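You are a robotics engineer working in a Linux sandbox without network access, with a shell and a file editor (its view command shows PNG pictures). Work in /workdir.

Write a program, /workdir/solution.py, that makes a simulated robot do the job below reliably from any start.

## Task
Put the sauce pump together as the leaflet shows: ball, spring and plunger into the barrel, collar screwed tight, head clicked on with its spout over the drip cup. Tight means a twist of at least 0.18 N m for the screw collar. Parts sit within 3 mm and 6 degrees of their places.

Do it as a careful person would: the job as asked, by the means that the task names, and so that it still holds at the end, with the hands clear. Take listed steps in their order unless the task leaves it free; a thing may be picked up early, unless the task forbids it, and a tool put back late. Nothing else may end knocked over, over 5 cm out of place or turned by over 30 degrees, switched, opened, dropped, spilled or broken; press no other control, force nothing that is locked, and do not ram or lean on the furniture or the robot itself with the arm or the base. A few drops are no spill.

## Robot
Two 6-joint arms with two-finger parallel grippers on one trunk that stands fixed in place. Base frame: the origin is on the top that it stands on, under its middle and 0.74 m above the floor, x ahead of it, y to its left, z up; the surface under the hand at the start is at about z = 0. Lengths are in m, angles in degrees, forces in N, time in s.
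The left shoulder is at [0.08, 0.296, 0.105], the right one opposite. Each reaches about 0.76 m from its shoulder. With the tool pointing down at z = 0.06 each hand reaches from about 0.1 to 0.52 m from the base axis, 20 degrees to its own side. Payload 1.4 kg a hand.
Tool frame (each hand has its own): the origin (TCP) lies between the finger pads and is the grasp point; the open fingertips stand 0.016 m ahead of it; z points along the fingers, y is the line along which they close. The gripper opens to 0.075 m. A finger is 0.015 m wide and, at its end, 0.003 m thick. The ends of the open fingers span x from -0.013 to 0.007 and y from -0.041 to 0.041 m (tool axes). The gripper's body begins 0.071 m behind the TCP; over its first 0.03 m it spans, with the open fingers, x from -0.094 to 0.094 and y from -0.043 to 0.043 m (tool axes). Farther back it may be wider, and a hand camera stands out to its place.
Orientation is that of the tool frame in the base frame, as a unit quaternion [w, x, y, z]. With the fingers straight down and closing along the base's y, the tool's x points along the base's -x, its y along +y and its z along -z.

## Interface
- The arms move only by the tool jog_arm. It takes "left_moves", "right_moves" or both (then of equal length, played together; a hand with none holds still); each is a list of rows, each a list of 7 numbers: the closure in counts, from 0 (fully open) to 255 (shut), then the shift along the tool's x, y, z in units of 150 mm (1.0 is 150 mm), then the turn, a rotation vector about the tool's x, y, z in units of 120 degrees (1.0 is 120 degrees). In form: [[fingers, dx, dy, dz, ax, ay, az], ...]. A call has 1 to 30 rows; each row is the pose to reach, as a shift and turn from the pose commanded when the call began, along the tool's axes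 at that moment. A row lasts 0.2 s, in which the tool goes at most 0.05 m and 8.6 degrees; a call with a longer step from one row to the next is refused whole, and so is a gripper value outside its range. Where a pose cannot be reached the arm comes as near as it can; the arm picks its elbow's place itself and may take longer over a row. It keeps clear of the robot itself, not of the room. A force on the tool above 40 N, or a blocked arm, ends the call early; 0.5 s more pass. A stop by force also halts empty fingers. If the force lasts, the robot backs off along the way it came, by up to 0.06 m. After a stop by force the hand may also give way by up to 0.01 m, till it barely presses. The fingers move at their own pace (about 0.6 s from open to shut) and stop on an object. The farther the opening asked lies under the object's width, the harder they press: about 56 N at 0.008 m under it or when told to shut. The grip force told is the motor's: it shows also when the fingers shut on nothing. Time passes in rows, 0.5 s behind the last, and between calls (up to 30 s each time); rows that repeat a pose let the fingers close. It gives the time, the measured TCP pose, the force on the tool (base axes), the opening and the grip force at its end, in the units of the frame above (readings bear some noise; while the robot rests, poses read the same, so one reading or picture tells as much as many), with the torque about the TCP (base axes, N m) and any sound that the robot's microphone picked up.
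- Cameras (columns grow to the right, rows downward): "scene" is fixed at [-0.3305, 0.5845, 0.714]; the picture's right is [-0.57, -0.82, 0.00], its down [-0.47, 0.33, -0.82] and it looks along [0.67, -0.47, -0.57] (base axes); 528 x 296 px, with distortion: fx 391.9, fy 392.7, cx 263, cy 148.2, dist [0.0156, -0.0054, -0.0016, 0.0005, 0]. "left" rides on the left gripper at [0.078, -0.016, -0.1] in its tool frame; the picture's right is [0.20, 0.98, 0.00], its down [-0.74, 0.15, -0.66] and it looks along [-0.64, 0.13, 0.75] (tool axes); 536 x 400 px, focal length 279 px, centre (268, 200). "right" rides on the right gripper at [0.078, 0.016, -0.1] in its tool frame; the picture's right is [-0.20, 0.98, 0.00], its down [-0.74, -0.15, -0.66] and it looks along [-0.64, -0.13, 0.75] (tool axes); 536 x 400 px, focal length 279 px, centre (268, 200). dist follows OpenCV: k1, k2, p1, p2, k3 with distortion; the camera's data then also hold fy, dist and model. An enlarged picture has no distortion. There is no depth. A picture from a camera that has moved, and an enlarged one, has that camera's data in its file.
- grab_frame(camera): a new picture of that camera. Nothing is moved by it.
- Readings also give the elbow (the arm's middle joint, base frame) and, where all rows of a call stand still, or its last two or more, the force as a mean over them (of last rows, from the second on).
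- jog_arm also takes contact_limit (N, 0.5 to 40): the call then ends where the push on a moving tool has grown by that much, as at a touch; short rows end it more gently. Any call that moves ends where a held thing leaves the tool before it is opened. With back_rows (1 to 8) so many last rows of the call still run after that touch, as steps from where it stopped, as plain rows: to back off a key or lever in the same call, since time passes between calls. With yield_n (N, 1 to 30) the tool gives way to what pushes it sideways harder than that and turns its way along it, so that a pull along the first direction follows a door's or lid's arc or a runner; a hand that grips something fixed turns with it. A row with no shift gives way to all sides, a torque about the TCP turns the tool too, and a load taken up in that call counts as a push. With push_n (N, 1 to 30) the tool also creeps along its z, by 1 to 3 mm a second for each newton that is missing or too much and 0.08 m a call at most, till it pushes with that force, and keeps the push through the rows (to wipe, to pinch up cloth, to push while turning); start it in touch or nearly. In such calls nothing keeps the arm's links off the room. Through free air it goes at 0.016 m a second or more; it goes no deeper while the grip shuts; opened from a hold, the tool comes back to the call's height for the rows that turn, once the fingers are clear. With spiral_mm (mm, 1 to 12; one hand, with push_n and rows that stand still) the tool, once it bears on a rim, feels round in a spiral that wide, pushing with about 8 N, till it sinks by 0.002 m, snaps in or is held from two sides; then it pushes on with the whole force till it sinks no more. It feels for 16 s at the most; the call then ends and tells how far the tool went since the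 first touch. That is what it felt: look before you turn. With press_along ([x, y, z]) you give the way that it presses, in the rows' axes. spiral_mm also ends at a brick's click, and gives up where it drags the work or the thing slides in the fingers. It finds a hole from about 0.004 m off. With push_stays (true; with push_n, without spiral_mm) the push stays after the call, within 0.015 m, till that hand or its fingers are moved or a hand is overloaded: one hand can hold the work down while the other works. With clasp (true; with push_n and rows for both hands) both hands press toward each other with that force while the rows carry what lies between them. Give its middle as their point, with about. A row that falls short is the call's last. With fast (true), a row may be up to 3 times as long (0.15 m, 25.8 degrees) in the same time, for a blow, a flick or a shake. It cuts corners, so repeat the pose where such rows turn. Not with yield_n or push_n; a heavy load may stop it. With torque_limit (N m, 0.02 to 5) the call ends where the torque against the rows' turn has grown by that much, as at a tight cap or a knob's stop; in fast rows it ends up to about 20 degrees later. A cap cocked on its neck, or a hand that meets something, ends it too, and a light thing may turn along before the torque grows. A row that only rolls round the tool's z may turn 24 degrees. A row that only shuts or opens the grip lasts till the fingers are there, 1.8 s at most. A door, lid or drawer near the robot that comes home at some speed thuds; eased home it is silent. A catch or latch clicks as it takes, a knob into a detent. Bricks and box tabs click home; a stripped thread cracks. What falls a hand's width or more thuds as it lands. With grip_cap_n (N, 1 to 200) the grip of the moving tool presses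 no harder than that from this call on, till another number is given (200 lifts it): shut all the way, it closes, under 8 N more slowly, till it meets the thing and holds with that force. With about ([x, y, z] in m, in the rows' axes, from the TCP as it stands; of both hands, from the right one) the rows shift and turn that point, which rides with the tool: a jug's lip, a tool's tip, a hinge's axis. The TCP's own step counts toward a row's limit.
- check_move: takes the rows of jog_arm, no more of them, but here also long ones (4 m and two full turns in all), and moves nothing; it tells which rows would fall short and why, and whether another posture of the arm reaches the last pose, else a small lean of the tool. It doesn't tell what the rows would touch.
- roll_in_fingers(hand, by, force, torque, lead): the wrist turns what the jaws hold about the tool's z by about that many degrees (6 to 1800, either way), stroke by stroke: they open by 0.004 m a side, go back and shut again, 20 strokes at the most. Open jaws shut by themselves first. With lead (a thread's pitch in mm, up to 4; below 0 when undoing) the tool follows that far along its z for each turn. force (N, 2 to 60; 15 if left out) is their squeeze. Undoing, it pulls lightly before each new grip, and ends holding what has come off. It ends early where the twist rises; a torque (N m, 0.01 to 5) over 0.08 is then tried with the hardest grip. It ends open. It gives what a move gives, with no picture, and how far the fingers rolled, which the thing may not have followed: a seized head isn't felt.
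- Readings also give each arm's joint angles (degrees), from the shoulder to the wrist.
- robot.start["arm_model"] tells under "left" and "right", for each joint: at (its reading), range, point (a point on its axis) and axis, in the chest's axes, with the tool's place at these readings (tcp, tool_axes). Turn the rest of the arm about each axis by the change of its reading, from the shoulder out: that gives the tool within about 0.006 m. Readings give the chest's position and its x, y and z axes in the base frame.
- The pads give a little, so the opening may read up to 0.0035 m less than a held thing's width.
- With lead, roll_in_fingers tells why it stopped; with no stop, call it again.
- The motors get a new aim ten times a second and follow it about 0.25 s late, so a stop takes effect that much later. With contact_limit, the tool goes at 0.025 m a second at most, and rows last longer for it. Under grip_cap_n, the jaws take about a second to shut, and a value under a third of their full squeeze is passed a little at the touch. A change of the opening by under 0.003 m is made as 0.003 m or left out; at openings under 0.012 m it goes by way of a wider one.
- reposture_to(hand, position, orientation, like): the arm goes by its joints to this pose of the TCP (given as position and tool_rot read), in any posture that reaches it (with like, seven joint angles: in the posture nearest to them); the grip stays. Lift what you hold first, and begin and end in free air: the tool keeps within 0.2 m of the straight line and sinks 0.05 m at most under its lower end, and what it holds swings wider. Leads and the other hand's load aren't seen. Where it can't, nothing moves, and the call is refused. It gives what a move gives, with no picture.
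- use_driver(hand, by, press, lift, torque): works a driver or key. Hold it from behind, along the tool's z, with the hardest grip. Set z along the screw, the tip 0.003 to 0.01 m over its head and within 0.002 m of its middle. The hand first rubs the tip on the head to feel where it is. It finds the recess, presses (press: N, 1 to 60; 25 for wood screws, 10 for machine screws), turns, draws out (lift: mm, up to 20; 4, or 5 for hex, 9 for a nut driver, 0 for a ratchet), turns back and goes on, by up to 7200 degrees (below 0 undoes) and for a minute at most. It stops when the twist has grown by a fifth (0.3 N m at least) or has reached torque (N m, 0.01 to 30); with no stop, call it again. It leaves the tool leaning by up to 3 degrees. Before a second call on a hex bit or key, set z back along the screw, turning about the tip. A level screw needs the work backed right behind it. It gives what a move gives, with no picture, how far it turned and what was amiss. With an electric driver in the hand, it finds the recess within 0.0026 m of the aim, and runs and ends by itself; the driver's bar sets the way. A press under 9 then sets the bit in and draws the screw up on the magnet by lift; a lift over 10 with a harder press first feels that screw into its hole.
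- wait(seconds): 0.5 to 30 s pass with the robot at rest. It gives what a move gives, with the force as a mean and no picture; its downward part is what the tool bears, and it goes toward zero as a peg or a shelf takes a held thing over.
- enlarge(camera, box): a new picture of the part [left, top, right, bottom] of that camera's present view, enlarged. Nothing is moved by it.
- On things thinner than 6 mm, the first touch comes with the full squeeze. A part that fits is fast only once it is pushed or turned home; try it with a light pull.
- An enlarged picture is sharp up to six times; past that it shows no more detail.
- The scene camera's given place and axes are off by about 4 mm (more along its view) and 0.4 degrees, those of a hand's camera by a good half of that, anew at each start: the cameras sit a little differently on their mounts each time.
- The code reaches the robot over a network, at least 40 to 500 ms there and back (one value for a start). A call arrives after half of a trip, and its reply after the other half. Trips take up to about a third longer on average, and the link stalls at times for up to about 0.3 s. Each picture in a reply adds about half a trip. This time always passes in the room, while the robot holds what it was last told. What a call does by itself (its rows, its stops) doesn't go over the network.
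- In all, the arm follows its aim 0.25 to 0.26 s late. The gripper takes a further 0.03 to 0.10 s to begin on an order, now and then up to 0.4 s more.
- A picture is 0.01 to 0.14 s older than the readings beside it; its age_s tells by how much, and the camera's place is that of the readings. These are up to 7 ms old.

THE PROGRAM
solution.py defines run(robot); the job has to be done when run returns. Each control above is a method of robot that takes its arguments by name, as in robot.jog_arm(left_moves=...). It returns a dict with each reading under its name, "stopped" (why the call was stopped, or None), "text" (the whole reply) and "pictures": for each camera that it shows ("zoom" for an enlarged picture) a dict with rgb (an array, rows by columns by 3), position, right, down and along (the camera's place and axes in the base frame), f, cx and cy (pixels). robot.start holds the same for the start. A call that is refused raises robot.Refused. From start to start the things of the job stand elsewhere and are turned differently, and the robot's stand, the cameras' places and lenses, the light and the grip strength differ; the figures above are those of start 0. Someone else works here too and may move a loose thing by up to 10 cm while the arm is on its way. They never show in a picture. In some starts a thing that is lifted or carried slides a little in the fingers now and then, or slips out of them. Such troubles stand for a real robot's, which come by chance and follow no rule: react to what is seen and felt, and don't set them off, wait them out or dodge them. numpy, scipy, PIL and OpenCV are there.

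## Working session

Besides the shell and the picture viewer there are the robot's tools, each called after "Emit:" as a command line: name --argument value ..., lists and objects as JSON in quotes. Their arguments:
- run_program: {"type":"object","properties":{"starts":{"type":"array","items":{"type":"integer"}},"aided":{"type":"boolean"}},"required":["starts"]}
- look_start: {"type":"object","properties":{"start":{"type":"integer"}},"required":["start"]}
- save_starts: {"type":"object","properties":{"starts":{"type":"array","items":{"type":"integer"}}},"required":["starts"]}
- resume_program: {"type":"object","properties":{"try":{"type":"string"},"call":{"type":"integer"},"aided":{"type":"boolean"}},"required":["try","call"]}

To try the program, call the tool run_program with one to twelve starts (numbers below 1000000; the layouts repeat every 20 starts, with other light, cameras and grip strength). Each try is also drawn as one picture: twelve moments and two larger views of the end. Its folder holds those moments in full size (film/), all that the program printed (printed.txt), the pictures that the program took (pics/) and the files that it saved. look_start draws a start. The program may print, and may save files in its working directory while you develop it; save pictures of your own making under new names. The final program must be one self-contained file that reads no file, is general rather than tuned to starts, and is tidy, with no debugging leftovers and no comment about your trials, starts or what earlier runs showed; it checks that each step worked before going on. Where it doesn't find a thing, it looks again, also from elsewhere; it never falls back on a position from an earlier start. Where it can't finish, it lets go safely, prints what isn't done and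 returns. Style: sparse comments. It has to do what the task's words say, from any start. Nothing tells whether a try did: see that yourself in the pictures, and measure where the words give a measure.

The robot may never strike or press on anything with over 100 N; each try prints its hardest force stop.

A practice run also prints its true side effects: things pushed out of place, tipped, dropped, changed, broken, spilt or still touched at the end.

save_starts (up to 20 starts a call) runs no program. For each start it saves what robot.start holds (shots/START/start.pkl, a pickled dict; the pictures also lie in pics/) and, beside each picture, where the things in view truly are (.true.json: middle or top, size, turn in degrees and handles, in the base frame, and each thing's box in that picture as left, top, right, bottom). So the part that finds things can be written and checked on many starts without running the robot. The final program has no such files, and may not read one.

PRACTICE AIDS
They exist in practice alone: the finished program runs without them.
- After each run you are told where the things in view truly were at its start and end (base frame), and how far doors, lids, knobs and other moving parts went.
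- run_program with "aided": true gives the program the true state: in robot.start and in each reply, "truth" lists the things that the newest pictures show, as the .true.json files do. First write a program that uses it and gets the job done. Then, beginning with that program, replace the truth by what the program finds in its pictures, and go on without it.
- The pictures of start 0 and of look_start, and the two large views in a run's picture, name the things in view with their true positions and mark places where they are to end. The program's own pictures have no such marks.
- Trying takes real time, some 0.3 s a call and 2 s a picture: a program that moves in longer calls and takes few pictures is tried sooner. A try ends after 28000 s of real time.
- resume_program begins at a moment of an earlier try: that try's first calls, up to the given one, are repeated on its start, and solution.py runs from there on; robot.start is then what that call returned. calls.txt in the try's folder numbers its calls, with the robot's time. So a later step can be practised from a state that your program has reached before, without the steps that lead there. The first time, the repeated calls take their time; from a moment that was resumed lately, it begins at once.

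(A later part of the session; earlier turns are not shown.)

```bash
cd /workdir && cat src/i_job.py
```

```text
# ---------------------------------------------------------------- handling the parts

class Place:
    """Where a part goes: into a mouth of its host, by some depth.

    The other heights count from the seat: where the part enters, where it can no longer fall beside,
    and where the hand stops. The run-up begins above the entry. A part that goes over the stem
    has the height of its hole.
    """

    def __init__(self, host, mouth, depth, entry, caught, stop, play=0.6, hole=0, run_up=22):
        self.host, self.mouth = host, np.array(mouth) * MM
        self.depth, self.entry, self.caught, self.stop, self.play, self.hole, self.run_up = (
            np.array([depth, entry, caught, stop, play, hole, run_up]) * MM)


PLACES = {
    "lid": Place("jar", (0, 0, 108), 8, entry=8, caught=3.5, stop=-7),
    "barrel": Place("lid", (0, 0, 34), 105, entry=105, caught=80, stop=-3, play=1),
    "ball": Place("barrel", (0, 0, 119), 113, entry=117, caught=125, stop=117, play=1.5),
    "spring": Place("barrel", (0, 0, 119), 107, entry=107, caught=92, stop=74, play=1),
    "plunger": Place("barrel", (0, 0, 119), 47, entry=47, caught=22, stop=-2, play=1),
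    "collar": Place("barrel", (0, 0, 119), 29, entry=95, caught=13.5, stop=3, hole=33),
    "ring": Place("collar", (0, 0, 36), 0, entry=59, caught=40, stop=6, hole=3),
    "head": Place("plunger", (0, 0, 113), 13.5, entry=13.5, caught=11.7, stop=0, hole=3),
    "cup": Place("jar", (0, -101.3, 11.7), 6.3, entry=6.5, caught=3, stop=-7, run_up=13),
}
SETTLED = Doubt(spread(0.8, 0.3, 0.15, 0.5))
CREEPING = np.array([0.3, 0.3, 0, 0.1, 0.1, 0.1])


def toppled(name, T):
    return name == "head" and lean(T) > 50 * DEG


def retreat(name, tool):
    """Where the hand goes after letting go. Over the cup, the spout is in the way."""
    return drawn(tool @ shift(0, 0, -0.025), -0.005 if name == "cup" else 0.018)


class Hands(Bench):
    """Takes parts and puts them in their places."""

    def seat(self, name):
        """The pose in which the part belongs."""
        place = PLACES[name]
        mouth = apply(self.scene.poses[place.host], place.mouth)
        return pose(rz(heading(self.scene.poses["jar"][:3, 0])), mouth - place.depth * UP)

    def offset(self, name):
        """How far the part is beside and above its seat, and how far it is tilted and turned."""
        T, seat = self.scene.poses[name], self.seat(name)
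        T = max((T @ flip for flip in HANDLING[name].flips), key=lambda T: T[2, 2])
        if name == "ball":
            T = pose(p=apply(T, shape_of(name).middle) - shape_of(name).middle)
        step = between(turned_like(seat, T, HANDLING[name].period), T)
        return norm(step[:2]), step[2], norm(step[3:5]), abs(step[5])

    def plan(self, arms, name, start, goal, lift, travel):
        """The best move of one of the arms, or None."""
        handling, moves = BY_THE_SPOUT if toppled(name, start) else HANDLING[name], []
        for arm in arms:
            arm.refresh()
            room = self.room(arm, (*BOARDS, *self.built), (name,), alone=True)
            moves.append(plan_move(room, shape_of(name), handling, start, goal, lift, travel))
        return min(filter(None, moves), key=lambda move: move.cost, default=None)

    def stages(self, name, near, attitudes=None):
        """Resting poses for the part on free spots of the bench, the nearest first."""
        shape, relief = shape_of(name), self.scene.relief(name)
        lying = {"barrel": 88, "plunger": 93, "spring": 90}
        attitudes = attitudes or (leaning(lying[name], 45) if name in lying else turns(45, 360 if name == "head" else 45))
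        places = np.array(list(itertools.product(np.arange(0.18, 0.45, 0.035), np.arange(-0.4, 0.41, 0.035))))
        others = self.scene.bodies(name, *BOARDS)
        for place, R in itertools.product(places[np.argsort(norm(places - near[:2, 3], axis=1))], attitudes):
            T = self.scene.resting(name, R, place[None], relief)[0]
            if np.ptp(relief(apply(T, shape.skin * 1.2))) == 0 and gap(apply(T, shape.skin), others, 0.04) >= 0.035:
                yield T

    def grasp(self, name, move):
        arm, scene, handling = move.arm, self.scene, move.handling
        near, standoff = (name, *BOARDS, *self.built), min(STANDOFF, move.lift)
        scene.poses[name] = move.start
        self.park(self.other(arm))
        if arm.width > move.opening + 3 * MM:
            if self.room(arm).clearance(arm.q, move.opening) < 4 * MM:
                self.park(arm)
            arm.fingers(move.opening)
        self.travel(arm, arm.joints(drawn(move.start @ move.take, standoff)), near)
        if arm.width < move.opening - 3 * MM:
            arm.fingers(move.opening)
        shot, fixed = self.shoot(arm, self.points(name)), [other for other in self.landmarks() if other != name]
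        scene.adjust([shot], {}, (2, 1.5, 1), fixed)
        doubt = Doubt(spread(2.5, 0.7, 2, 3), 30 if name == "spring" else 0.01)
        scene.refit([shot], name, doubt)
        scene.adjust([shot], {name: doubt}, (1, 0.7, 0.5), fixed)
        if scene.share(name) < SURE:
            self.refute(name)
            raise Setback(f"the {name} is not where it was")
        tool = turned_like(scene.poses[name], move.start, handling.period) @ move.take
        q = arm.joints(tool)
        if joint_room(q) < 0 or self.room(arm, near).clearance(q, move.opening) < 0:
            raise Setback(f"the {name} needs another grasp")
        for share in (0.85, 0.5):
            arm.slide(drawn(tool, share * standoff))
        for share in (0.34, 0.2, 0.09, 0):
            if norm(arm.step(drawn(tool, share * standoff), handling.pad)) > 8 * MM:
                arm.relax()
                self.back_off(arm, name, drawn(arm.tool(), standoff))
                self.lose(name)
                raise Setback(f"the fingers do not get round the {name}")
        arm.held, arm.handling, arm.grip = name, handling, inv(arm.tool()) @ scene.poses[name]
        arm.fingers(0, handling.squeeze)
        arm.grip = inv(arm.tool()) @ scene.poses[name]
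        arm.grip[1, 3] -= apply(arm.grip, apply(move.take, handling.pad))[1]
        self.feel(arm)

    def feel(self, arm):
        if not arm.holding():
            raise Setback(f"the fingers do not hold the {arm.held}")

    def let_go(self, arm):
        name, handling = arm.held, arm.handling
        self.scene.poses[name] = arm.tool() @ arm.grip
        arm.relax()
        arm.fingers(max(arm.width, handling.width) + min(handling.spare))
        arm.held = None
        self.back_off(arm, name, retreat(name, arm.tool()))

    def set_down(self, arm, *stages):
        """Lays the held part down at the first stage that the hand can reach."""
        name, handling = arm.held, arm.handling
        near = (*BOARDS, *self.built)
        room = self.room(arm, near)
        as_held = [R @ arm.load()[0][1][:3, :3] for R in turns(45)]
        for stage in itertools.chain(stages, self.stages(name, arm.tool()), self.stages(name, arm.tool(), as_held)):
            for above, R in itertools.product((0, 6 * MM), turns(360 // handling.copies)):
                tool = raised(stage, above) @ pose(R) @ inv(arm.grip)
                if rate(room, [(raised(tool, height), handling.width + 0.01) for height in (0, STANDOFF)]):
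                    self.travel(arm, arm.joints(raised(tool, STANDOFF)), near)
                    arm.slide(raised(tool, 15 * MM))
                    for height in np.array([10, 6, 3, 0, -3]) * MM:
                        arm.step(raised(tool, height), handling.pad, CREEPING)
                    return self.let_go(arm)
        raise Setback(f"there is no place to lay the {name} down")

    def fit_pump(self, shots, reaches, **others):
        pump = {name: FLAT if name == "jar" else SETTLED for name in self.built if name not in HIDDEN}
        if "plunger" in pump:
            pump["plunger"] = Doubt(spread(0.5, 1, 2, 0.1), pivot=(0, 0, 0.015))
        self.scene.adjust(shots, {**pump, **others}, reaches, BOARDS)
        self.verify_pump(0.45)

    def verify_pump(self, share):
        good, seen = sum(self.scene.support[name] for name in self.built if name not in HIDDEN)
        if good < share * seen:
            self.lose("jar")
            raise Setback("the pump is not where it was")

    def sight(self, arm, name, slips):
        """Measures the held part against the pump with both cameras; slips tell how far it may have slid, in mm."""
        scene = self.scene
        self.feel(arm)
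        scene.poses[name] = arm.tool() @ arm.grip
        upper = [self.points(name, low=0.06)] if name in ("barrel", "plunger") else []
        shots = [self.shoot(arm, self.joint_region(name), *upper), self.shoot(self.other(arm), self.joint_region(name))]
        self.fit_pump(shots, (2, 1.5, 1))
        tool, fits = arm.tool(), []
        for slip in slips:
            scene.poses[name] = tool @ arm.grip
            slip *= 0.45 if name == "ball" else 1
            doubt = Doubt(np.r_[np.array([slip, 0.3 + slip / 5, slip]) * MM, np.array([0.4, 2, 0.4]) * slip * DEG],
                          20 * slip if name == "spring" else 0.01, tool[:3, :3], apply(inv(arm.grip), HANDLING[name].pad))
            fits.append((scene.refit(shots, name, doubt), scene.poses[name], doubt))
            if fits[-1][0] > 0.7:
                break
        _, scene.poses[name], doubt = max(fits, key=lambda fit: fit[0])
        self.fit_pump(shots, (1, 0.7, 0.5), **{name: doubt})
        if scene.share(name) < SEEN:
            raise Setback(f"the {name} has shifted in the fingers")
        arm.grip = inv(arm.tool()) @ scene.poses[name]

    def joint_region(self, name, depth=0.025):
        """Points round the part's lower end and what lies beneath it."""
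        low = self.points(name, high=0.03)
        return np.vstack([low, low - min(depth, low[:, 2].min()) * UP])

    def bring(self, name, move):
        """Carries the part over its place and has the other hand's camera watch."""
        arm, watcher, place = move.arm, self.other(move.arm), PLACES[name]
        move.attitude = self.upright(name, move)
        self.travel(arm, arm.joints(self.tool_at(name, move, place.entry + place.run_up)), (*BOARDS, *self.built))
        way = [self.tool_at(name, move, height) for height in np.linspace(place.entry, place.stop, 3)]
        sweep = [body for q in map(arm.joints, way + [retreat(name, way[-1])]) if q is not None for body in arm.bodies(q)]
        self.scene.poses[name] = arm.tool() @ arm.grip
        own_view = unit(self.scene.poses[name][:3, 3] - (arm.tool() @ arm.mount)[:3, 3])
        q = self.viewpoint(watcher, self.joint_region(name, 0.07), (name, *self.built), 22 * DEG, [own_view], sweep)
        if q is not None:
            self.travel(watcher, q)
        self.sight(arm, name, (3, 7, 12))
        if name == "lid":
            # A bare jar that has slid along itself still shows many of its edges.
            self.verify_pump(0.63)

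    def upright(self, name, move):
        """The tool's orientation in which the part stands as it should."""
        grip = move.arm.grip
        return (turned_like(self.seat(name), move.goal @ move.put @ grip, HANDLING[name].period) @ inv(grip))[:3, :3]

    def lead(self, name, move, height):
        """The point of the held part that has to keep to the way in, and where it belongs at that height."""
        place, seat = PLACES[name], self.seat(name)[:3, 3]
        along = place.hole or max(0, place.entry - height)
        if place.hole:
            stem = self.scene.poses["plunger"]
            top = apply(stem, (0, 0, 0.105))
            share = np.clip((seat[2] + height + along - top[2] + 0.045) / 0.03, 0, 1) if name == "collar" else 1
            level = min(seat[2] + height + along, top[2])
            seat[:2] += share * (top + stem[:3, 2] * (level - top[2]) - seat)[:2]
        return apply(move.arm.grip, (0, 0, along)), seat + (height + along) * UP

    def tool_at(self, name, move, height):
        point, goal = self.lead(name, move, height)
        return pose(move.attitude, goal - move.attitude @ point)

    def step(self, name, move, height, gains=STEERING):
        return move.arm.step(self.tool_at(name, move, height), self.lead(name, move, height)[0], gains)

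    def line_up(self, name, move, level):
        """Brings the part just above that height. The joints only steer finely while they keep moving one way."""
        arm, place = move.arm, PLACES[name]
        for _ in range(3):
            move.attitude = self.upright(name, move)
            for share in (1, 0.68):
                arm.slide(self.tool_at(name, move, level + share * place.run_up), 0.005)
            for share in (0.55, 0.43, 0.32):
                self.step(name, move, level + share * place.run_up)
            self.sight(arm, name, (1.2, 5))
            if norm(between(pose(move.attitude), pose(self.upright(name, move)))) < 1.5 * DEG:
                for share in (0.23, 0.14, 0.07, 0.02):
                    if norm(self.step(name, move, level + share * place.run_up)[:2]) < place.play and share < 0.2:
                        return

    def lower(self, name, move, level):
        """Goes straight down from that height until something is in the way; returns the height reached."""
        height, reached, stop = level + 1 * MM, level + 5 * MM, PLACES[name].stop
        while True:
            height = max(stop, height - (2.5 * MM if height > level - 8 * MM else 5 * MM))
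            before, reached = reached, height - self.step(name, move, height, CREEPING)[2]
            if height == stop or reached - height > (8 if before - reached < 1.5 * MM else 13) * MM:
                return reached

    def wiggle(self, name, move, level):
        """Feels round for the way in with a light push."""
        arm, T = move.arm, self.tool_at(name, move, level - 4 * MM)
        offsets = np.vstack([circle(3 * MM, 0, 6), circle(5.5 * MM, 0, 9), np.zeros((2, 3))])
        path = [arm.joints(shift(*offset) @ T) for offset in offsets]
        if min(map(joint_room, path)) > 0:
            arm.send([q + arm.trim for q in path])

    def insert(self, name, move):
        level, caught = PLACES[name].entry, PLACES[name].caught
        for _ in range(3):
            self.line_up(name, move, level)
            level = self.lower(name, move, level)
            if level >= caught:
                self.wiggle(name, move, level)
                level = self.lower(name, move, level - 3 * MM)
            if level < caught:
                return
            move.arm.relax()
        raise Setback(f"the {name} does not go in")
```

```bash
cd /workdir && cat src/h_bench.py src/g_plan.py
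```

```text
# ---------------------------------------------------------------- looking and getting about

# Bearing toward the middle, reach, height, twist and tilt of a hand.
PARKED = (-8, 0.19, 0.2, 0, 20)
SURVEY = [(-10, 0.25, 0.19, -40, 10), (10, 0.17, 0.18, -40, 10), (32, 0.17, 0.17, 0, 3), (60, 0.17, 0.18, -40, 10),
          (68, 0.17, 0.17, 0, 3), (55, 0.25, 0.23, -35, 32), (50, 0.31, 0.19, 15, 10), (25, 0.3, 0.19, 0, 10),
          (20, 0.24, 0.23, 40, 32)]


TALLEST = {"barrel": 0.125, "plunger": 0.125, "spring": 0.07, "jar": 0.125}
# Shares of a thing's edges that have to be found; less shows through the jar and the barrel.
SEEN, SURE = 0.5, 0.6
HIDDEN = {"ball": 0.42, "spring": 0.31}


def station(hand, bearing, reach, height, twist, tilt):
    bearing, twist = -SIDE[hand] * bearing * DEG, -SIDE[hand] * twist * DEG
    place = SHOULDER[hand] * [1, 1, 0] + rz(bearing) @ (reach, 0, height)
    return joints_for(hand, pose(pointing(bearing + twist, tilt * DEG), place))


def joint_steps(corners, step=4 * DEG):
    return [q for a, b in zip(corners, corners[1:]) for q in np.linspace(a, b, int(abs(b - a).max() / step) + 2)[1:]]


class Bench:
    """Both arms among the things."""

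    def __init__(self, robot):
        self.robot, self.scene = robot, Scene()
        self.arms = [Arm(robot, hand) for hand in SIDE]
        self.built, self.lost = ["jar"], {}

    def other(self, arm):
        return self.arms[1 - self.arms.index(arm)]

    def points(self, name, low=-1, high=1):
        """Points on a thing, between two heights of its own."""
        skin = shape_of(name).skin
        return apply(self.scene.poses[name], skin[(skin[:, 2] >= low) & (skin[:, 2] <= high)])

    def landmarks(self):
        pump = [] if "jar" in self.lost else self.built
        return [name for name in (*BOARDS, *pump) if name in self.scene.poses and name not in HIDDEN]

    def shoot(self, arm, *regions):
        """Takes a picture, and an enlargement of each set of points."""
        shot = Shot(arm, self.other(arm), self.robot.grab_frame(camera=arm.hand)["pictures"][arm.hand])
        wide = shot.images[0]
        for points in regions:
            pixels = wide.project(points[wide.contains(points)])
            if len(pixels):
                size = wide.size * np.clip(((np.ptp(pixels, axis=0) + 24) / wide.size).max(), 1 / 6, 1)
                corner = np.clip((pixels.min(0) + pixels.max(0) - size) / 2, 0, wide.size - size)
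                if size[0] < 0.7 * wide.size[0]:
                    reply = self.robot.enlarge(camera=arm.hand, box=[int(v) for v in (*corner, *(corner + size))])
                    shot.images.append(Image(shot, reply["pictures"]["zoom"]))
        self.scene.register(shot, self.landmarks())
        return shot

    def room(self, arm, close=(), without=(), alone=False):
        without = (*without, arm.held)
        near = [(shape_of(name), T) for name, T in self.scene.poses.items() if name in close and name not in without]
        floor = 0 if close else max((TALLEST.get(name, 0.04) for name in self.lost), default=0)
        berth = [(shape_of("berth of the spout"), self.scene.poses["head"])] if "head" in self.built else []
        other = [] if alone else self.other(arm).bodies() + self.other(arm).load()
        return Room(arm, self.scene.bodies(*close, *without) + berth, near, other, floor)

    def travel(self, arm, q, close=()):
        if q is None:
            raise Setback(f"the {arm.hand} arm cannot reach")
        arm.refresh()
        load = arm.held and (shape_of(arm.held), arm.grip)
        if abs(q - arm.q).max() > 1.5 * DEG:
            room = self.room(arm, close)
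            path = joint_steps(route(room, arm.q, q, arm.width, load, self.scene.rng), (3 if load else 4.5) * DEG)
            rows = [3 if room.clearance(q, arm.width, load) < 0.014 else 1 for q in path]
            arm.follow([q for a, b, n in zip([arm.q] + path, path, rows) for q in np.linspace(a, b, n + 1)[1:]])

    def back_off(self, arm, name, T):
        """Slides from the part's place toward T, as far as the arm reaches and has room."""
        arm.refresh()
        room = self.room(arm, (*BOARDS, *self.built), (name,), alone=True)
        least = np.minimum(room.margins(arm.q, arm.width) - 2 * MM, 4 * MM)
        path = list(itertools.takewhile(lambda q: joint_room(q) > 0 and all(room.margins(q, arm.width) > least),
                                        map(arm.joints, line(arm.tool(), T, 0.008))))
        if path:
            arm.follow(path)

    def park(self, arm):
        self.travel(arm, station(arm.hand, *PARKED))
        if not arm.held and arm.opening < WIDEST:
            arm.fingers(WIDEST)

    def survey(self):
        """Pictures of the whole bench, from high above the things."""
        shots = []
        for arm in self.arms:
            arm.follow(joint_steps([arm.q, joints_for(arm.hand, pose(pointing(0, 13 * DEG), (*arm.reading[:2, 3], 0.19)))]))
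        for arm in self.arms:
            for place in SURVEY:
                arm.follow(joint_steps([arm.q, station(arm.hand, *place)]))
                shots.append(self.shoot(arm))
            arm.follow(joint_steps([arm.q, station(arm.hand, *PARKED)]))
        return shots

    def viewpoint(self, arm, points, subjects, dip, unlike=(), sweep=()):
        """Joint angles from which the camera sees the points well and not along the given directions, or None.

        The sweep holds the bodies of the other arm on its coming way.
        """
        middle = (points.min(0) + points.max(0)) / 2
        bearing, room = heading(middle - SHOULDER[arm.hand]), self.room(arm)
        room.other_arm += sweep
        points = points[::1 + len(points) // 60]
        screens = self.scene.bodies(*subjects) + self.other(arm).bodies()
        usual = itertools.product(range(-45, 46, 15), range(10, 80, 13), (0.17, 0.2, 0.24, 0.28, 0.33, 0.4), (-24, -12, 5), [0])
        unusual = self.scene.rng.uniform((-80, 10, 0.15, -25, -30), (80, 88, 0.42, 20, 30), (4000, 5))
        for views in (usual, unusual):
            options = []
            for turn, down, distance, nod, glance in np.array(list(views)) * (DEG, DEG, 1, DEG, DEG):
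                view = rz(bearing + turn) @ ry(down)[:, 0]
                R = pointing(bearing + turn + glance - SIDE[arm.hand] * 8 * DEG, 49 * DEG - down - nod)
                tool = pose(R, middle - distance * view - R @ arm.mount[:3, 3])
                q = arm.joints(tool)
                if joint_room(q) > 4 * DEG:
                    camera = tool @ arm.mount
                    local = apply(inv(camera), points)
                    unseen = (abs(local[:, :2]) > local[:, 2:] * (0.9, 0.66)).any(1)
                    unseen |= hidden(camera[:3, 3], points, screens + arm.bodies(q)[:5], 3 * MM)
                    alike = max(((view @ direction) ** 2 for direction in unlike), default=0)
                    options.append((distance / 0.1 + abs(down - dip) + 0.3 * abs(turn) + 3 * unseen.mean() + 1.5 * alike, q))
            for _, q in sorted(options, key=lambda option: option[0]):
                if room.clearance(q, arm.width) > 0.018:
                    return q

    def look(self, points, subjects=(), dip=50 * DEG):
        """Shots of the points from two sides."""
        middle, shots, views = points.mean(0), [], []
        free = sorted((arm for arm in self.arms if not arm.held), key=lambda arm: norm(SHOULDER[arm.hand] - middle))
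        for arm in (free[0], free[-1], free[0]):
            if len(shots) < 2 and (arm is free[0] or norm(SHOULDER[arm.hand] - middle) < 0.48):
                self.park(self.other(arm))
                q = self.viewpoint(arm, points, subjects, dip, views)
                if q is not None:
                    self.travel(arm, q)
                    shots.append(self.shoot(arm, points))
                    views.append(unit(middle - shots[-1].camera[:3, 3]))
        if shots:
            self.scene.adjust(shots, {}, (2, 1.5, 1), self.landmarks())
        return shots

    def lose(self, name):
        self.lost[name] = self.scene.poses.pop(name, self.lost.get(name))

    def refute(self, name):
        """Loses the thing, and makes its believed place count for less."""
        self.scene.refuted[name].append(apply(self.scene.poses[name], shape_of(name).middle))
        self.lose(name)

    def confirm(self, name, T, shots):
        """Looks closely at a likely place of a lost thing; tells whether it is there."""
        scene, doubt, middle = self.scene, LOOSE if name in PARTS else FLAT, apply(T, shape_of(name).middle)
        close = self.look(apply(T, shape_of(name).skin), self.built)
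        if close:
            scene.poses[name] = scene.search(close, name, middle[:2] + [[-0.035], [0.035]], [T], 6)[0]
            scene.refit(close, name, Doubt(spread(1.5, 1, 2, 2), 90 if name in ("spring", "head") else 0.01))
            scene.adjust(close, {name: doubt}, (1.5, 1, 0.7, 0.5))
            if scene.share(name) > SURE and scene.support[name][1] > 40:
                del self.lost[name]
                return True
            del scene.poses[name]
        scene.refuted[name].append(middle)
        shots += close
        return False

    def locate(self, name, shots, area, hints=(), tries=3):
        """Finds a lost thing in the shots; tells whether it did."""
        tried = []
        for T in self.scene.search(shots, name, area, hints, 12):
            middle = apply(T, shape_of(name).middle)
            if len(tried) < tries and all(norm(middle - other) > 0.025 for other in tried):
                if self.confirm(name, T, shots):
                    return True
                tried.append(middle)
        return False

    def find(self, name, hints=()):
        """Looks for a lost thing, first round the place where it was and then all over the bench."""
        shots = []
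        for area in (area_round(self.lost[name], 0.14), BENCH, BENCH):
            counts = np.ceil((area[1] - area[0]) / 0.29).astype(int)
            for cell in itertools.product(*map(range, counts)):
                spot = area[0] + (area[1] - area[0]) * (np.add(cell, 0.5) + self.scene.rng.uniform(-0.15, 0.15, 2)) / counts
                shots += self.look(np.vstack([circle(0.12, 0.02, at=spot), circle(0.06, 0.02, at=spot)]), dip=62 * DEG)
            if shots and self.locate(name, shots, area, hints):
                return
        raise Setback(f"the {name} is nowhere to be seen")

    def take_stock(self):
        """Surveys the bench, calibrates the arms and finds the parts."""
        scene, shots = self.scene, self.survey()
        scene.calibrate(shots)
        areas = {name: np.clip(BENCH, (0, -0.03), 1) if name in ("lid", "barrel", "plunger") else np.clip(BENCH, -1, (1, 0.15))
                 for name in PARTS}
        for name in ("lid", "plunger", "collar", "head", "ring", "cup"):
            scene.poses[name] = scene.search(shots, name, areas[name], count=5)[0]
        scene.adjust(shots, {name: LOOSE if name in PARTS else FLAT for name in scene.poses if name != "leaflet"},
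                     (2, 1.5, 1, 1), learn=True)
        scene.adjust(shots, {"leaflet": FLAT}, (4, 3, 2))
        for name in PARTS:
            if name not in scene.poses or scene.share(name) < SEEN:
                self.lost[name] = scene.poses.pop(name, pose(p=(*areas[name].mean(0), 0)))
        for name in sorted(self.lost, key=lambda name: -TALLEST.get(name, 0)):
            for shot in shots:
                shot.images[0].ignore(scene.bodies(*["leaflet"] * (name == "barrel")))
            self.locate(name, shots, areas[name], tries=5)


# ---------------------------------------------------------------- planning

class Room:
    """How much room an arm has among the things."""

    def __init__(self, arm, loose, close, other_arm, floor):
        """The fingers are meant to come near the close bodies and the table."""
        self.arm, self.loose, self.close, self.other_arm, self.floor = arm, loose, close, other_arm, floor
        self.trunk = [(link_shape(0), pose(p=SHOULDER[hand])) for hand in SIDE] + [(link_shape("mast"), np.eye(4))]
        self.loose += self.trunk

    def beside(self, shape, T):
        """The room that is left with one more close body."""
        room = copy.copy(self)
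        room.close = self.close + [(shape, T)]
        return room

    def leeway(self, q):
        """How far the hand is from where the robot, going by its readings, holds it off itself."""
        links = frames(self.arm.hand, q)
        palm = apply(links[-1], palm_shape(SIDE[self.arm.hand]).skin)
        return gap(palm, self.trunk + link_bodies(links)[1:2], 0.039) - 0.009

    def margins(self, q, width, load=None):
        """The room toward each thing, the table and the robot itself."""
        links = self.arm.frames(q)
        hand = hand_bodies(self.arm.hand, links[-1], width)
        fingers = skin_of(hand[:2])
        tips = (fingers - links[-1][:3, 3]) @ links[-1][:3, 2] > -0.02
        bulk = np.vstack([fingers[~tips], skin_of(hand[2:] + link_bodies(links)[2:])])
        fingers = fingers[tips]
        if load:
            fingers = np.vstack([fingers, apply(links[-1] @ load[1], load[0].skin)])
        near = np.r_[gaps(fingers, self.close), fingers[:, 2].min() - self.floor] + 6 * MM * bool(self.close)
        apart = gap(np.vstack([fingers, bulk]), self.other_arm, 0.045) - 0.015, self.leeway(q)
        return np.r_[near, apart, gaps(fingers, self.loose), gaps(bulk, self.loose + self.close), bulk[:, 2].min() - self.floor]

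    def clearance(self, q, width, load=None):
        return self.margins(q, width, load).min()


def route(room, start, goal, width, load, rng):
    """Corners of a clear path in joint space."""
    arm = room.arm
    ends = [(arm.frames(q)[-1][:3, 3], room.margins(q, width, load)) for q in (start, goal)]
    ends = [(end, np.minimum(margins, max(margins.min(), 4 * MM)) - 1 * MM) for end, margins in ends]
    weights = np.array([0.4, 0.4, 0.35, 0.25, 0.2, 0.12])

    def spare(q):
        place = arm.frames(q)[-1][:3, 3]
        need = np.min([least + widening * norm(place - end) for end, least in ends], 0)
        return (room.margins(q, width, load) - np.minimum(need, 0.016)).min()

    def clear(a, b):
        length, gone = abs(b - a) @ weights + 1e-9, 0
        while gone < length:
            left = spare(b + (a - b) * gone / length)
            if left < 0:
                return False
            gone += left + 0.008
        return True

    def toward_anywhere(tree):
        q = start + (goal - start) * rng.uniform(-0.1, 1.1) + rng.normal(size=6) * np.array([15, 20, 20, 25, 12, 20]) * DEG
        branch = min(tree, key=lambda b: abs(b[-1] - q) @ weights)
        return branch, branch[-1] + (q - branch[-1]) * min(1, 0.12 / (abs(q - branch[-1]) @ weights))

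    def nudge(tree):
        branch = tree[int(len(tree) * rng.uniform() ** 0.5)]
        return branch, arm.joints(twisted(arm.frames(branch[-1])[-1], rng.normal(size=6) * spread(25, 12, 5, 12)))

    trees = [[[start]], [[goal]]]
    for attempt in range(2000):
        widening = 0.15 if attempt < 400 else 0.05
        smaller = attempt % 2 if attempt % 6 < 2 else int(len(trees[1]) < len(trees[0]))
        own, other = trees[smaller], trees[1 - smaller]
        branch, target = (nudge if rng.uniform() < 0.5 else toward_anywhere)(own) if attempt else (own[0], start)
        if attempt and joint_room(target) < 2 * DEG or not clear(branch[-1], target):
            continue
        own.append(branch + [target])
        meeting = min(other, key=lambda b: abs(b[-1] - target) @ weights)
        if clear(target, meeting[-1]):
            path = (own[-1] + meeting[::-1])[::-1 if smaller else 1]
            corners = [path.pop(0)]
            while path:
                far = next(i for i in reversed(range(len(path))) if i == 0 or clear(corners[-1], path[i]))
                corners.append(path[far])
                del path[:far + 1]
            return corners
    raise Setback(f"no clear way for the {arm.hand} arm")


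class Handling:
    """How a part is held: its width, the holds that may lie at the pad's point, and the squeeze.

    A hold is a frame on the axis of something round, or just a height on the part's own axis.
    """

    def __init__(self, width, holds, squeeze, pad=(-2, 0, 8), copies=24, length=None, spare=(22, 12)):
        self.width, self.pad, self.spare = (np.array(v) * MM for v in (width, pad, spare))
        self.holds = [hold if np.ndim(hold) else shift(0, 0, hold * MM) for hold in holds]
        self.squeeze, self.copies, self.period = squeeze, copies, 2 * np.pi / copies * (copies < 24)
        self.flips = [np.eye(4)] + ([pose(rx(np.pi), (0, 0, length * MM))] if length else [])

    def grasp(self, azimuth, tilt, hold=0):
        return self.holds[hold] @ pose(pointing(azimuth, tilt)) @ pose(p=-self.pad)


HANDLING = {
    "lid": Handling(41, [26], 40, copies=4),
    "barrel": Handling(39, [115], 30),
    "ball": Handling(14, [7], 15, pad=(2.5, 0, 12.3), spare=(7,)),
    "spring": Handling(22, [48, 40], 12, length=60),
    "plunger": Handling(12, [70, 85], 25),
    "collar": Handling(52, [26, 30], 40),
    "ring": Handling(26, [10], 15, pad=(0, 0, 10), length=12),
    "head": Handling(38, [21], 50, copies=1),
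    "cup": Handling(52, [21], 12),
}
BY_THE_SPOUT = Handling(9, [pose(rx(side * 90 * DEG), (0, -0.036 - 0.008 * (side < 0), 0.019)) for side in (1, -1)], 40,
                        pad=(0, 0, 10), copies=1, spare=(14, 9))
TILTS = np.array([5, 12, 20, 26, 32, 38, 45, 52, 60, 70, 80, 90, 98]) * DEG
STANDOFF = 0.035


def rate(room, stops):
    """The cost of going through the stops (tool pose, opening), or None if it cannot be done."""
    path = [room.arm.joints(T) for T, _ in stops]
    spare = min(joint_room(q) for q in path)
    if spare < 2.5 * DEG:
        return None
    clearance = 0.014
    for q, (_, width) in zip(path, stops):
        clearance = min(clearance, room.clearance(q, width))
        if clearance < 3.5 * MM:
            return None
    return 3 * DEG / min(spare, 15 * DEG) + 5 * MM / clearance + 0.3 * abs(path[0][4]) + 0.15 * abs(path[0][5])


class Move:
    """A way to take a part from where it is to a goal."""

    def __init__(self, cost, arm, handling, start, take, goal, put, opening, lift):
        self.cost, self.arm, self.handling, self.opening, self.lift = cost, arm, handling, opening, lift
        self.start, self.take, self.goal, self.put = start, take, goal, put


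def ways_to_take(handling, start, tilt, hold, room, lift):
    """Maps the step of the azimuth to the cost and the opening."""
    found = {}
    for k in range(24):
        tool = start @ handling.grasp(k * 15 * DEG, tilt, hold)
        for extra in handling.spare:
            opening = min(handling.width + extra, WIDEST)
            stops = [(drawn(tool, h), width) for h in (0, 0.015) for width in (opening, handling.width)]
            cost = rate(room, stops + [(drawn(tool, lift), opening)])
            if cost is not None:
                found[k] = cost + 8 * MM / extra, opening
                break
    return found


def ways_to_put(handling, goal, tilt, hold, room, travel, steps):
    found = {}
    for k in steps:
        tool = goal @ handling.grasp(k * 15 * DEG, tilt, hold)
        cost = rate(room, [(tool, handling.width + 0.01)] + [(raised(tool, h * travel), handling.width) for h in (0.5, 1)])
        if cost is not None:
            found[k] = cost
    return found


def plan_move(room, shape, handling, start, goal, lift, travel):
    """The cheapest grasp that serves at both ends, or None."""
    stride, taking, best = 24 // handling.copies, room.beside(shape, start), None
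    for tilt, hold, flip in itertools.product(TILTS, range(len(handling.holds)), handling.flips):
        toll = 0.8 * tilt + 0.2 * hold
        if best and toll + 1.4 > best.cost:
            break
        takes = ways_to_take(handling, start @ flip, tilt, hold, taking, lift)
        steps = {(k + turn) % 24 for k in takes for turn in range(0, 24, stride)}
        puts = ways_to_put(handling, goal, tilt, hold, room, travel, steps)
        for (k, (cost, opening)), (j, more) in itertools.product(takes.items(), puts.items()):
            if (j - k) % stride == 0 and (not best or cost + more + toll < best.cost):
                take, put = (handling.grasp(i * 15 * DEG, tilt, hold) for i in (k, j))
                best = Move(cost + more + toll, room.arm, handling, start @ flip, take, goal, put, opening, lift)
    return best
```

```bash
cd /workdir && cat src/e_scene.py src/f_arm.py
```

```text
# ---------------------------------------------------------------- the things on the bench

BOARDS = ("left board", "right board")
PARTS = ("lid", "barrel", "ball", "spring", "plunger", "collar", "ring", "head", "cup")
RESTS = {"barrel": ("left board", (42, 60.5, 9.5), 0.05), "plunger": ("left board", (-42, 60.5, 21), 0.05),
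         "ball": ("right board", (0, 80, 20), 0.4)}
BENCH = np.array([[0.08, -0.52], [0.54, 0.52]])
LOOSE = Doubt(spread(3, 2.5, 5, 5))
FLAT = Doubt(spread(3, 0.1, 0.05, 3))
ADRIFT = Doubt(spread(8, 0.1, 0.05, 3))
LEVEL = np.eye(6)[[0, 1, 5]]


def turns(step, span=360):
    return [rz(a * DEG) for a in range(0, span, step)]


def leaning(tilt, step, span=360):
    return [R @ ry(tilt * DEG) for R in turns(step, span)]


UPRIGHT = [np.eye(3)]
ON_ITS_SIDE = [R @ rx(8.5 * DEG) @ ry(side * 81 * DEG) for R in turns(12) for side in (1, -1)]
ATTITUDES = {
    "left board": [rz(a * DEG) for a in range(-120, -59, 6)],
    "right board": [rz(a * DEG) for a in range(-120, -59, 6)],
    "leaflet": [rz(a * DEG) for a in range(-105, -74, 3)],
    "jar": turns(6),
    "lid": turns(10, 90) + [R @ S for R in leaning(9, 45) for S in turns(15, 90)],
    "barrel": UPRIGHT + leaning(21, 30) + leaning(88, 8),
    "ball": UPRIGHT,
    "spring": UPRIGHT + leaning(90, 20, 180),
    "plunger": UPRIGHT + leaning(93, 10),
    "collar": UPRIGHT + leaning(17, 45) + leaning(90, 20),
    "ring": UPRIGHT + leaning(30, 45) + leaning(90, 45, 180),
    "head": turns(10) + ON_ITS_SIDE + leaning(180, 12),
    "cup": UPRIGHT + leaning(22, 45) + leaning(100, 20),
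}


def area_round(T, reach):
    return np.clip(T[:2, 3] + [[-reach], [reach]], *BENCH)


def within(area, point):
    return bool(((area[0] <= point[:2]) & (point[:2] <= area[1])).all())


def placed(edges, T):
    return np.c_[apply(T, edges[:, :3]), edges[:, 3:6] @ T[:3, :3].T, edges[:, 6:]]


def snap(samples, shape, T, doubt, reaches):
    """Fits one thing to the nearest edges; returns its pose and the share of its edges that are there."""
    prior, moved = doubt.knowledge(shape, T), np.zeros(6)
    for reach in reaches:
        matches = [Match(image, edges, T, reach * MM) for image, edges in samples if len(edges) > 3]
        step, _ = robust_step(prior, moved, [(np.arange(6), match.slopes(T[:3, 3]), match) for match in matches])
        T, moved = twisted(T, step), moved + step
    good, seen = sum((match.tally for match in matches), np.zeros(2))
    return T, good / (seen + 8)


class Scene:
    """The poses of the things, and the fitting that keeps them up to date."""

    def __init__(self):
        self.poses, self.support, self.refuted = {}, {}, defaultdict(list)
        self.rng = np.random.default_rng(0)

    def bodies(self, *without):
        return [(shape_of(name), T) for name, T in self.poses.items() if name not in without]

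    def share(self, name):
        """The share of the thing's edges that its last fit found."""
        good, seen = self.support[name]
        return good / (seen + 5)

    def relief(self, name):
        """A function that gives the height of what the thing could lie on."""
        heights, corner = np.zeros((700, 400), np.float32), np.array([-0.1, -0.7])
        ground = [(solid, self.poses[other]) for other in (*BOARDS, "jar", "lid") if other in self.poses
                  for solid in shape_of(other).solids if solid.opaque and name in PARTS and other != name]
        for points in sorted((apply(T, solid.corners) for solid, T in ground), key=lambda points: points[:, 2].max()):
            hull = cv2.convexHull(((points[:, :2] - corner) / 0.002).round().astype(np.int32))
            cv2.fillConvexPoly(heights, hull, float(points[:, 2].max()))

        def height(points):
            cells = np.clip(((points[..., :2] - corner) / 0.002).round().astype(int), 0, (399, 699))
            return heights[cells[..., 1], cells[..., 0]]
        return height

    @staticmethod
    def resting(name, R, places, relief):
        """The poses in which the thing, turned by R, rests with its middle over the places."""
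        shape = shape_of(name)
        points = shape.skin @ R.T
        points = points[points[:, 2] < points[:, 2].min() + 9 * MM]
        points = points[np.argsort(points[:, 2])][::1 + len(points) // 40]
        places = places - (R @ shape.middle)[:2]
        heights = (relief(places[:, None] + points[:, :2]) - points[:, 2]).max(1)
        return pose(np.broadcast_to(R, (len(places), 3, 3)), np.c_[places, heights])

    def fits_in(self, name, T):
        return name not in PARTS or gap(apply(T, shape_of(name).skin), self.bodies(name), 0.005) > -4 * MM

    def polish(self, images, name, T, doubt, blurs, count=200):
        """The likeliest pose near T."""
        shape = shape_of(name)
        step = climb(lambda steps, blur: likeness(images, shape, doubt.moved(shape, T, steps), blur, 100),
                     doubt.deviation, np.array(blurs) * MM, self.rng, count)
        return doubt.moved(shape, T, step)

    def samples(self, images, name, T):
        """Each image with the edge samples that it should show of the thing at T."""
        bodies = self.bodies(name) + [(shape_of(name), T)]
        return [(image, image.visible_edges(shape_of(name), T, bodies)) for image in images]

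    def best_fit(self, shape, T, doubt, samples, tries):
        """The best of many poses round T, and its share; samples is a function of the pose."""
        visible = [(image, edges[:130].astype(np.float32)) for image, edges in samples(T)]

        def merit(steps, blur):
            poses = doubt.moved(shape, T, steps)
            return sum(image.evidence(shape, poses, blur, edges)[0] * len(edges) for image, edges in visible) / 300

        steps, starts = self.rng.normal(size=(2500, 7)) * doubt.deviation * 1.3, [np.zeros(7)]
        steps = steps[np.argsort(-merit(steps, 1.5 * MM))]
        marks = doubt.moved(shape, T, steps)[:, :3] @ np.c_[shape.edges[:8, :3], np.ones(8)].T
        while len(steps) and len(starts) <= tries:
            starts.append(steps[0] + climb(lambda more, blur: merit(steps[0] + more, blur), doubt.deviation / 3,
                                           np.array([1.5, 1, 0.7]) * MM, self.rng, 150))
            apart = abs(marks - marks[0]).max((1, 2)) > 3 * MM
            steps, marks = steps[apart], marks[apart]
        found = [snap(samples(P), shape, P, doubt, (1.5, 1, 0.7, 0.5)) for P in doubt.moved(shape, T, np.array(starts))]
        tolls = ((starts / doubt.deviation)[:, :6] ** 2).sum(1) / np.clip(sum(len(edges) for _, edges in samples(T)), 100, 500)
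        return found[np.argmax([share for _, share in found] - tolls)]

    def refit(self, shots, name, doubt):
        """Fits a thing afresh round its believed pose; returns the share of its edges found."""
        samples = partial(self.samples, [image for shot in shots for image in shot.images], name)
        self.poses[name], share = self.best_fit(shape_of(name), self.poses[name], doubt, samples, 8)
        return share

    def register(self, shot, names):
        """Moves the shot's camera so that the things meet their edges."""
        view, samples = Shape(), []
        for image in shot.images:
            edges = [placed(image.visible_edges(shape_of(name), self.poses[name], self.bodies()), self.poses[name])
                     for name in names]
            samples.append((image, self.rng.permutation(np.vstack([view.edges, *edges]))))
        view.edges = np.vstack([edges for _, edges in samples])
        if len(view.edges) > 40:
            view.middle, view.radius = view.edges[:, :3].mean(0), 0.3
            doubt = Doubt(spread(2.5, 2.5, 1, 1), pivot=shot.camera[:3, 3])
            T, _ = self.best_fit(view, np.eye(4), doubt, lambda _: samples, 4)
            shot.camera = inv(T) @ shot.camera

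    def candidates(self, images, name, area, count):
        """The likeliest resting poses within the area, well apart from each other."""
        shape, relief = shape_of(name), self.relief(name)
        step = np.clip(shape.radius / 7, 4 * MM, 12 * MM)
        places = np.stack(np.meshgrid(*(np.arange(*ends, step) for ends in np.transpose(area))), -1).reshape(-1, 2)
        poses = np.vstack([self.resting(name, R, places, relief) for R in ATTITUDES[name]])
        merit = np.concatenate([likeness(images, shape, part, 1.2 * step, 16)
                                for part in np.array_split(poses, 1 + len(poses) // 8000)])
        poses = poses[np.argsort(-merit)[:4000]]
        poses = poses[np.argsort(-likeness(images, shape, poses, step, 100))]
        found = []
        marks = poses[:, :3, :3] @ shape.corners[::5].T + poses[:, :3, 3:]
        marks = np.c_[marks.min(2), marks.max(2), poses[:, :3, 2] * 0.02, poses[:, :3, 1] * 0.02 * (name in ("jar", "head"))]
        while len(poses) and len(found) < count:
            if self.fits_in(name, poses[0]):
                found.append(poses[0])
            apart = abs(marks - marks[0]).max(1) > 2.2 * step
            poses, marks = poses[apart], marks[apart]
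        return found

    def search(self, shots, name, area=BENCH, hints=(), count=8):
        """The likeliest poses of the thing in the area, best first. The hints and its own rest get a head start."""
        shape, wide = shape_of(name), [shot.images[0] for shot in shots]
        images = [image for shot in shots for image in shot.images]
        doubt = Doubt(spread(3, 2.5, 6, 5), 90 if name == "spring" else 0.01) if name in PARTS else ADRIFT
        starts = [(self.polish(wide, name, T, doubt, (5, 4, 3, 2, 2, 1.5)), 0) for T in self.candidates(wide, name, area, count)]
        starts += [(T, 0.05) for T in hints if within(area, apply(T, shape.middle))]
        if name in RESTS:
            board, place, bonus = RESTS[name]
            rest = self.poses[board] @ pose(p=np.array(place) * MM)
            starts += [(rest, bonus)] * within(area, rest[:3, 3])
        found = []
        for start, bonus in starts:
            T, share = snap(self.samples(images, name, start), shape, start, doubt, (3, 2, 1.5, 1))
            doubts = sum(norm(apply(T, shape.middle) - point) < 0.02 for point in self.refuted[name])
            found.append((share + likeness(wide, shape, T[None], 1.5 * MM, 400)[0] + bonus - 0.15 * doubts, T))
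        return [T for _, T in sorted(found, key=lambda item: -item[0])]

    def adjust(self, shots, free, reaches, fixed=(), learn=False):
        """Fits the free things (name: doubt), the shots and the arms' errors to the edges in the pictures."""
        arms = list({shot.arm.hand: shot.arm for shot in shots}.values())
        sizes = [len(arm.errors) for arm in arms] + [6] * (len(shots) + len(free))
        ends = np.cumsum(sizes)
        slot = {key: np.arange(end - size, end) for key, size, end in zip([*arms, *shots, *free], sizes, ends)}
        prior = np.zeros((ends[-1], ends[-1]))
        for key, at in slot.items():
            prior[np.ix_(at, at)] = (free[key].knowledge(shape_of(key), self.poses[key]) if key in free
                                     else key.knowledge)
        moved = np.zeros(ends[-1])
        for shot in shots:
            shot.residue = between(shot.arm.true_camera(shot.reading, shot.q), shot.camera)
            moved[slot[shot]], moved[slot[shot.arm]] = shot.residue, shot.arm.errors - shot.arm.expected
        names, samples = [*free, *fixed], {}
        for round_, reach in enumerate(np.array(reaches) * MM):
            terms, tally = [], {name: np.zeros(2) for name in names}
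            for shot in shots:
                chain = shot.arm.sensitivity(shot.reading, shot.q)
                for image, name in itertools.product(shot.images, names):
                    T = self.poses[name]
                    if round_ % 3 == 0:
                        samples[image, name] = image.visible_edges(shape_of(name), T, self.bodies())
                    if len(samples[image, name]) > 3:
                        match = Match(image, samples[image, name], T, reach)
                        J = -match.slopes(shot.camera[:3, 3])
                        J, at = np.c_[J @ chain, J], np.r_[slot[shot.arm], slot[shot]]
                        if name in free:
                            J, at = np.c_[J, match.slopes(T[:3, 3])], np.r_[at, slot[name]]
                        terms.append((at, J, match))
                        tally[name] += match.tally
            step, H = robust_step(prior, moved, terms)
            moved += step
            for arm in arms:
                arm.errors = arm.errors + step[slot[arm]]
            for shot in shots:
                shot.residue = moved[slot[shot]]
                shot.place()
            for name in free:
                self.poses[name] = twisted(self.poses[name], step[slot[name]])
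        self.support.update(tally)
        for arm in arms:
            arm.refresh()
            if learn:
                arm.expected, arm.knowledge = arm.errors, inv(inv(H)[np.ix_(slot[arm], slot[arm])])

    def find_board(self, shots, name):
        """Finds a board together with the gross errors of the wrist that looks at it."""
        arm, images, shape = shots[0].arm, [shot.images[0] for shot in shots], shape_of(name)
        gross = [9, 10, 11, 18]
        effects = {shot: arm.sensitivity(shot.reading, shot.q)[:, gross].T for shot in shots}
        area = [(0.18, 0.06), (0.42, 0.42)] if name == "left board" else [(0.18, -0.38), (0.42, 0.03)]
        found = []
        for T in self.candidates(images, name, area, 3):
            def merit(steps, blur):
                def seen_from(image):
                    camera = image.shot.camera
                    return camera @ inv(twisted(camera, steps[:, 3:] @ effects[image.shot])) @ boards

                boards = twisted(T, steps[:, :3] @ LEVEL)
                return likeness(images, shape, seen_from, blur, 120)

            deviation = np.r_[0.015, 0.015, 4 * DEG, arm.DOUBT[gross] * 1.2]
            step = climb(merit, deviation, np.array([20, 16, 14, 12, 10, 8, 7, 6, 5, 4, 4]) * MM, self.rng, 600)
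            found.append((merit(step[None], 4 * MM)[0], twisted(T, step[:3] @ LEVEL), step[3:]))
        _, self.poses[name], arm.errors[gross] = max(found, key=lambda item: item[0])
        for shot in shots:
            shot.place()
        self.adjust(shots, {name: ADRIFT}, (6, 4, 3, 2, 1.5))

    def join(self, left, right):
        """Brings what the right arm sees into line with what the left arm sees."""
        pivot = pose(p=right[0].arm.first_place)

        def merit(steps, blur):
            moves = twisted(pivot, steps @ LEVEL) @ inv(pivot)
            views = [(right, "jar", inv(moves)), (right, "left board", inv(moves)), (left, "right board", moves)]
            return sum(likeness([shot.images[0] for shot in shots], shape_of(name), move @ self.poses[name], blur, 150)
                       for shots, name, move in views)

        step = climb(merit, np.array([0.008, 0.008, 1.2 * DEG]), np.array([8, 7, 6, 5, 4, 3, 3]) * MM, self.rng) @ LEVEL
        right[0].arm.errors[16:] += step
        self.poses["right board"] = twisted(pivot, step) @ inv(pivot) @ self.poses["right board"]
        for shot in right:
            shot.place()

    def calibrate(self, shots):
        """Finds the boards, the jar and the leaflet, and the errors of both arms."""
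        left, right = ([shot for shot in shots if shot.arm.hand == hand] for hand in SIDE)
        for own in (left, right):
            own[0].arm.fit_mount(own)
            for shot in own:
                shot.place()
            own[0].arm.fit_grey(own)
            self.find_board(own, own[0].arm.hand + " board")
        self.poses["jar"] = self.search(left, "jar", [(0.15, -0.15), (0.4, 0.2)])[0]
        self.adjust(left, {"left board": FLAT, "jar": FLAT}, (4, 3, 2, 1.5))
        self.join(left, right)
        self.adjust(shots, dict.fromkeys(self.poses, FLAT), (4, 3, 2, 1.5, 1, 1))
        self.poses["leaflet"] = self.search(left, "leaflet", [(0.46, 0.1), (0.66, 0.5)], count=14)[0]


# ---------------------------------------------------------------- moving an arm

WIDEST = 0.075
STEERING = np.array([0.7, 0.7, 0.6, 0.35, 0.35, 0.35])


class Arm(ArmModel):
    """Moves one soft arm by joint steps, making up for the friction in its joints."""
    PLAY = np.array([0.2, 0.55, 0.55, 0.5, 0.2, 0.25]) * DEG
    STIFFNESS = np.array([80, 80, 80, 10, 10, 10.0])

    def __init__(self, robot, hand):
        super().__init__(hand, robot.start)
        self.robot, self.opening = robot, WIDEST
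        self.aim, self.trim = self.q.copy(), np.zeros(6)
        self.held, self.handling, self.grip = None, None, None

    def holding(self):
        return abs(self.width - self.handling.width) < 4.5 * MM

    def load(self):
        """The body that the hand holds, if any."""
        return [(shape_of(self.held), self.tool() @ self.grip)] if self.held else []

    def send(self, aims, **options):
        """Plays the commanded joint angles as rows."""
        closure = float(np.clip(255 * (1 - self.opening / WIDEST), 0, 255))
        poses, last = [], forward(self.hand, self.aim)
        for q in aims:
            poses += line(poses[-1] if poses else last, forward(self.hand, q), 0.045, 8 * DEG)
        for first in range(0, len(poses), 30):
            steps = [between(np.eye(4), inv(last) @ T) for T in poses[first:first + 30]]
            rows = [[closure, *(step / np.repeat([0.15, 120 * DEG], 3)).tolist()] for step in steps]
            self.reply = self.robot.jog_arm(**{self.hand + "_moves": rows}, **options)
            self.read(self.reply)
            last = poses[first + len(rows) - 1]
            if self.reply["stopped"]:
                self.aim, self.trim = self.q.copy(), np.zeros(6)
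                raise Setback(f"the {self.hand} arm was stopped: {self.reply['stopped']}")
        self.aim = aims[-1]

    def follow(self, path):
        """Goes through the joint angles in free air, leading each joint by its play."""
        if any(q is None for q in path):
            raise Setback(f"the {self.hand} arm cannot reach")
        aims, previous = [], self.q
        for q in path:
            self.trim = np.clip(self.trim + 3 * (q - previous), -self.PLAY, self.PLAY)
            aims.append(q + self.trim)
            previous = q
        self.send(aims)
        self.trim = np.clip(self.aim - self.q, -self.PLAY, self.PLAY)
        self.aim = self.q + self.trim

    def path_to(self, T, length=0.008):
        """Joint angles along the straight line to the true pose T."""
        self.refresh()
        path = [self.joints(P) for P in line(self.tool(), T, length, 4 * DEG)]
        if min(joint_room(q) for q in path) < 0:
            raise Setback(f"the {self.hand} arm cannot reach")
        return path

    def slide(self, T, length=0.008):
        self.follow(self.path_to(T, length))

    def step(self, T, point=(0, 0, 0), gains=STEERING):
        """One short step of a steady motion. Returns what the point misses by, which also trims the next step."""
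        self.send([self.path_to(T)[-1] + self.trim])
        tool = self.tool()
        miss = np.r_[apply(T, point) - apply(tool, point), between(tool, T)[3:]]
        self.trim += np.linalg.solve(jacobian(self.frames(self.q), apply(tool, point)), gains * miss)
        return miss[:3]

    def pressing(self, q, force, point):
        """The command under which the point of the hand presses straight down with this force at q."""
        links = self.frames(q)
        return q - force * jacobian(links, apply(links[-1], point))[2] / self.STIFFNESS

    def relax(self):
        self.trim = np.zeros(6)
        self.send([self.q.copy()] * 2)

    def fingers(self, opening, force=None):
        self.opening = min(opening, WIDEST)
        self.send([self.aim] * 2, **({"grip_cap_n": force} if force else {}))
```

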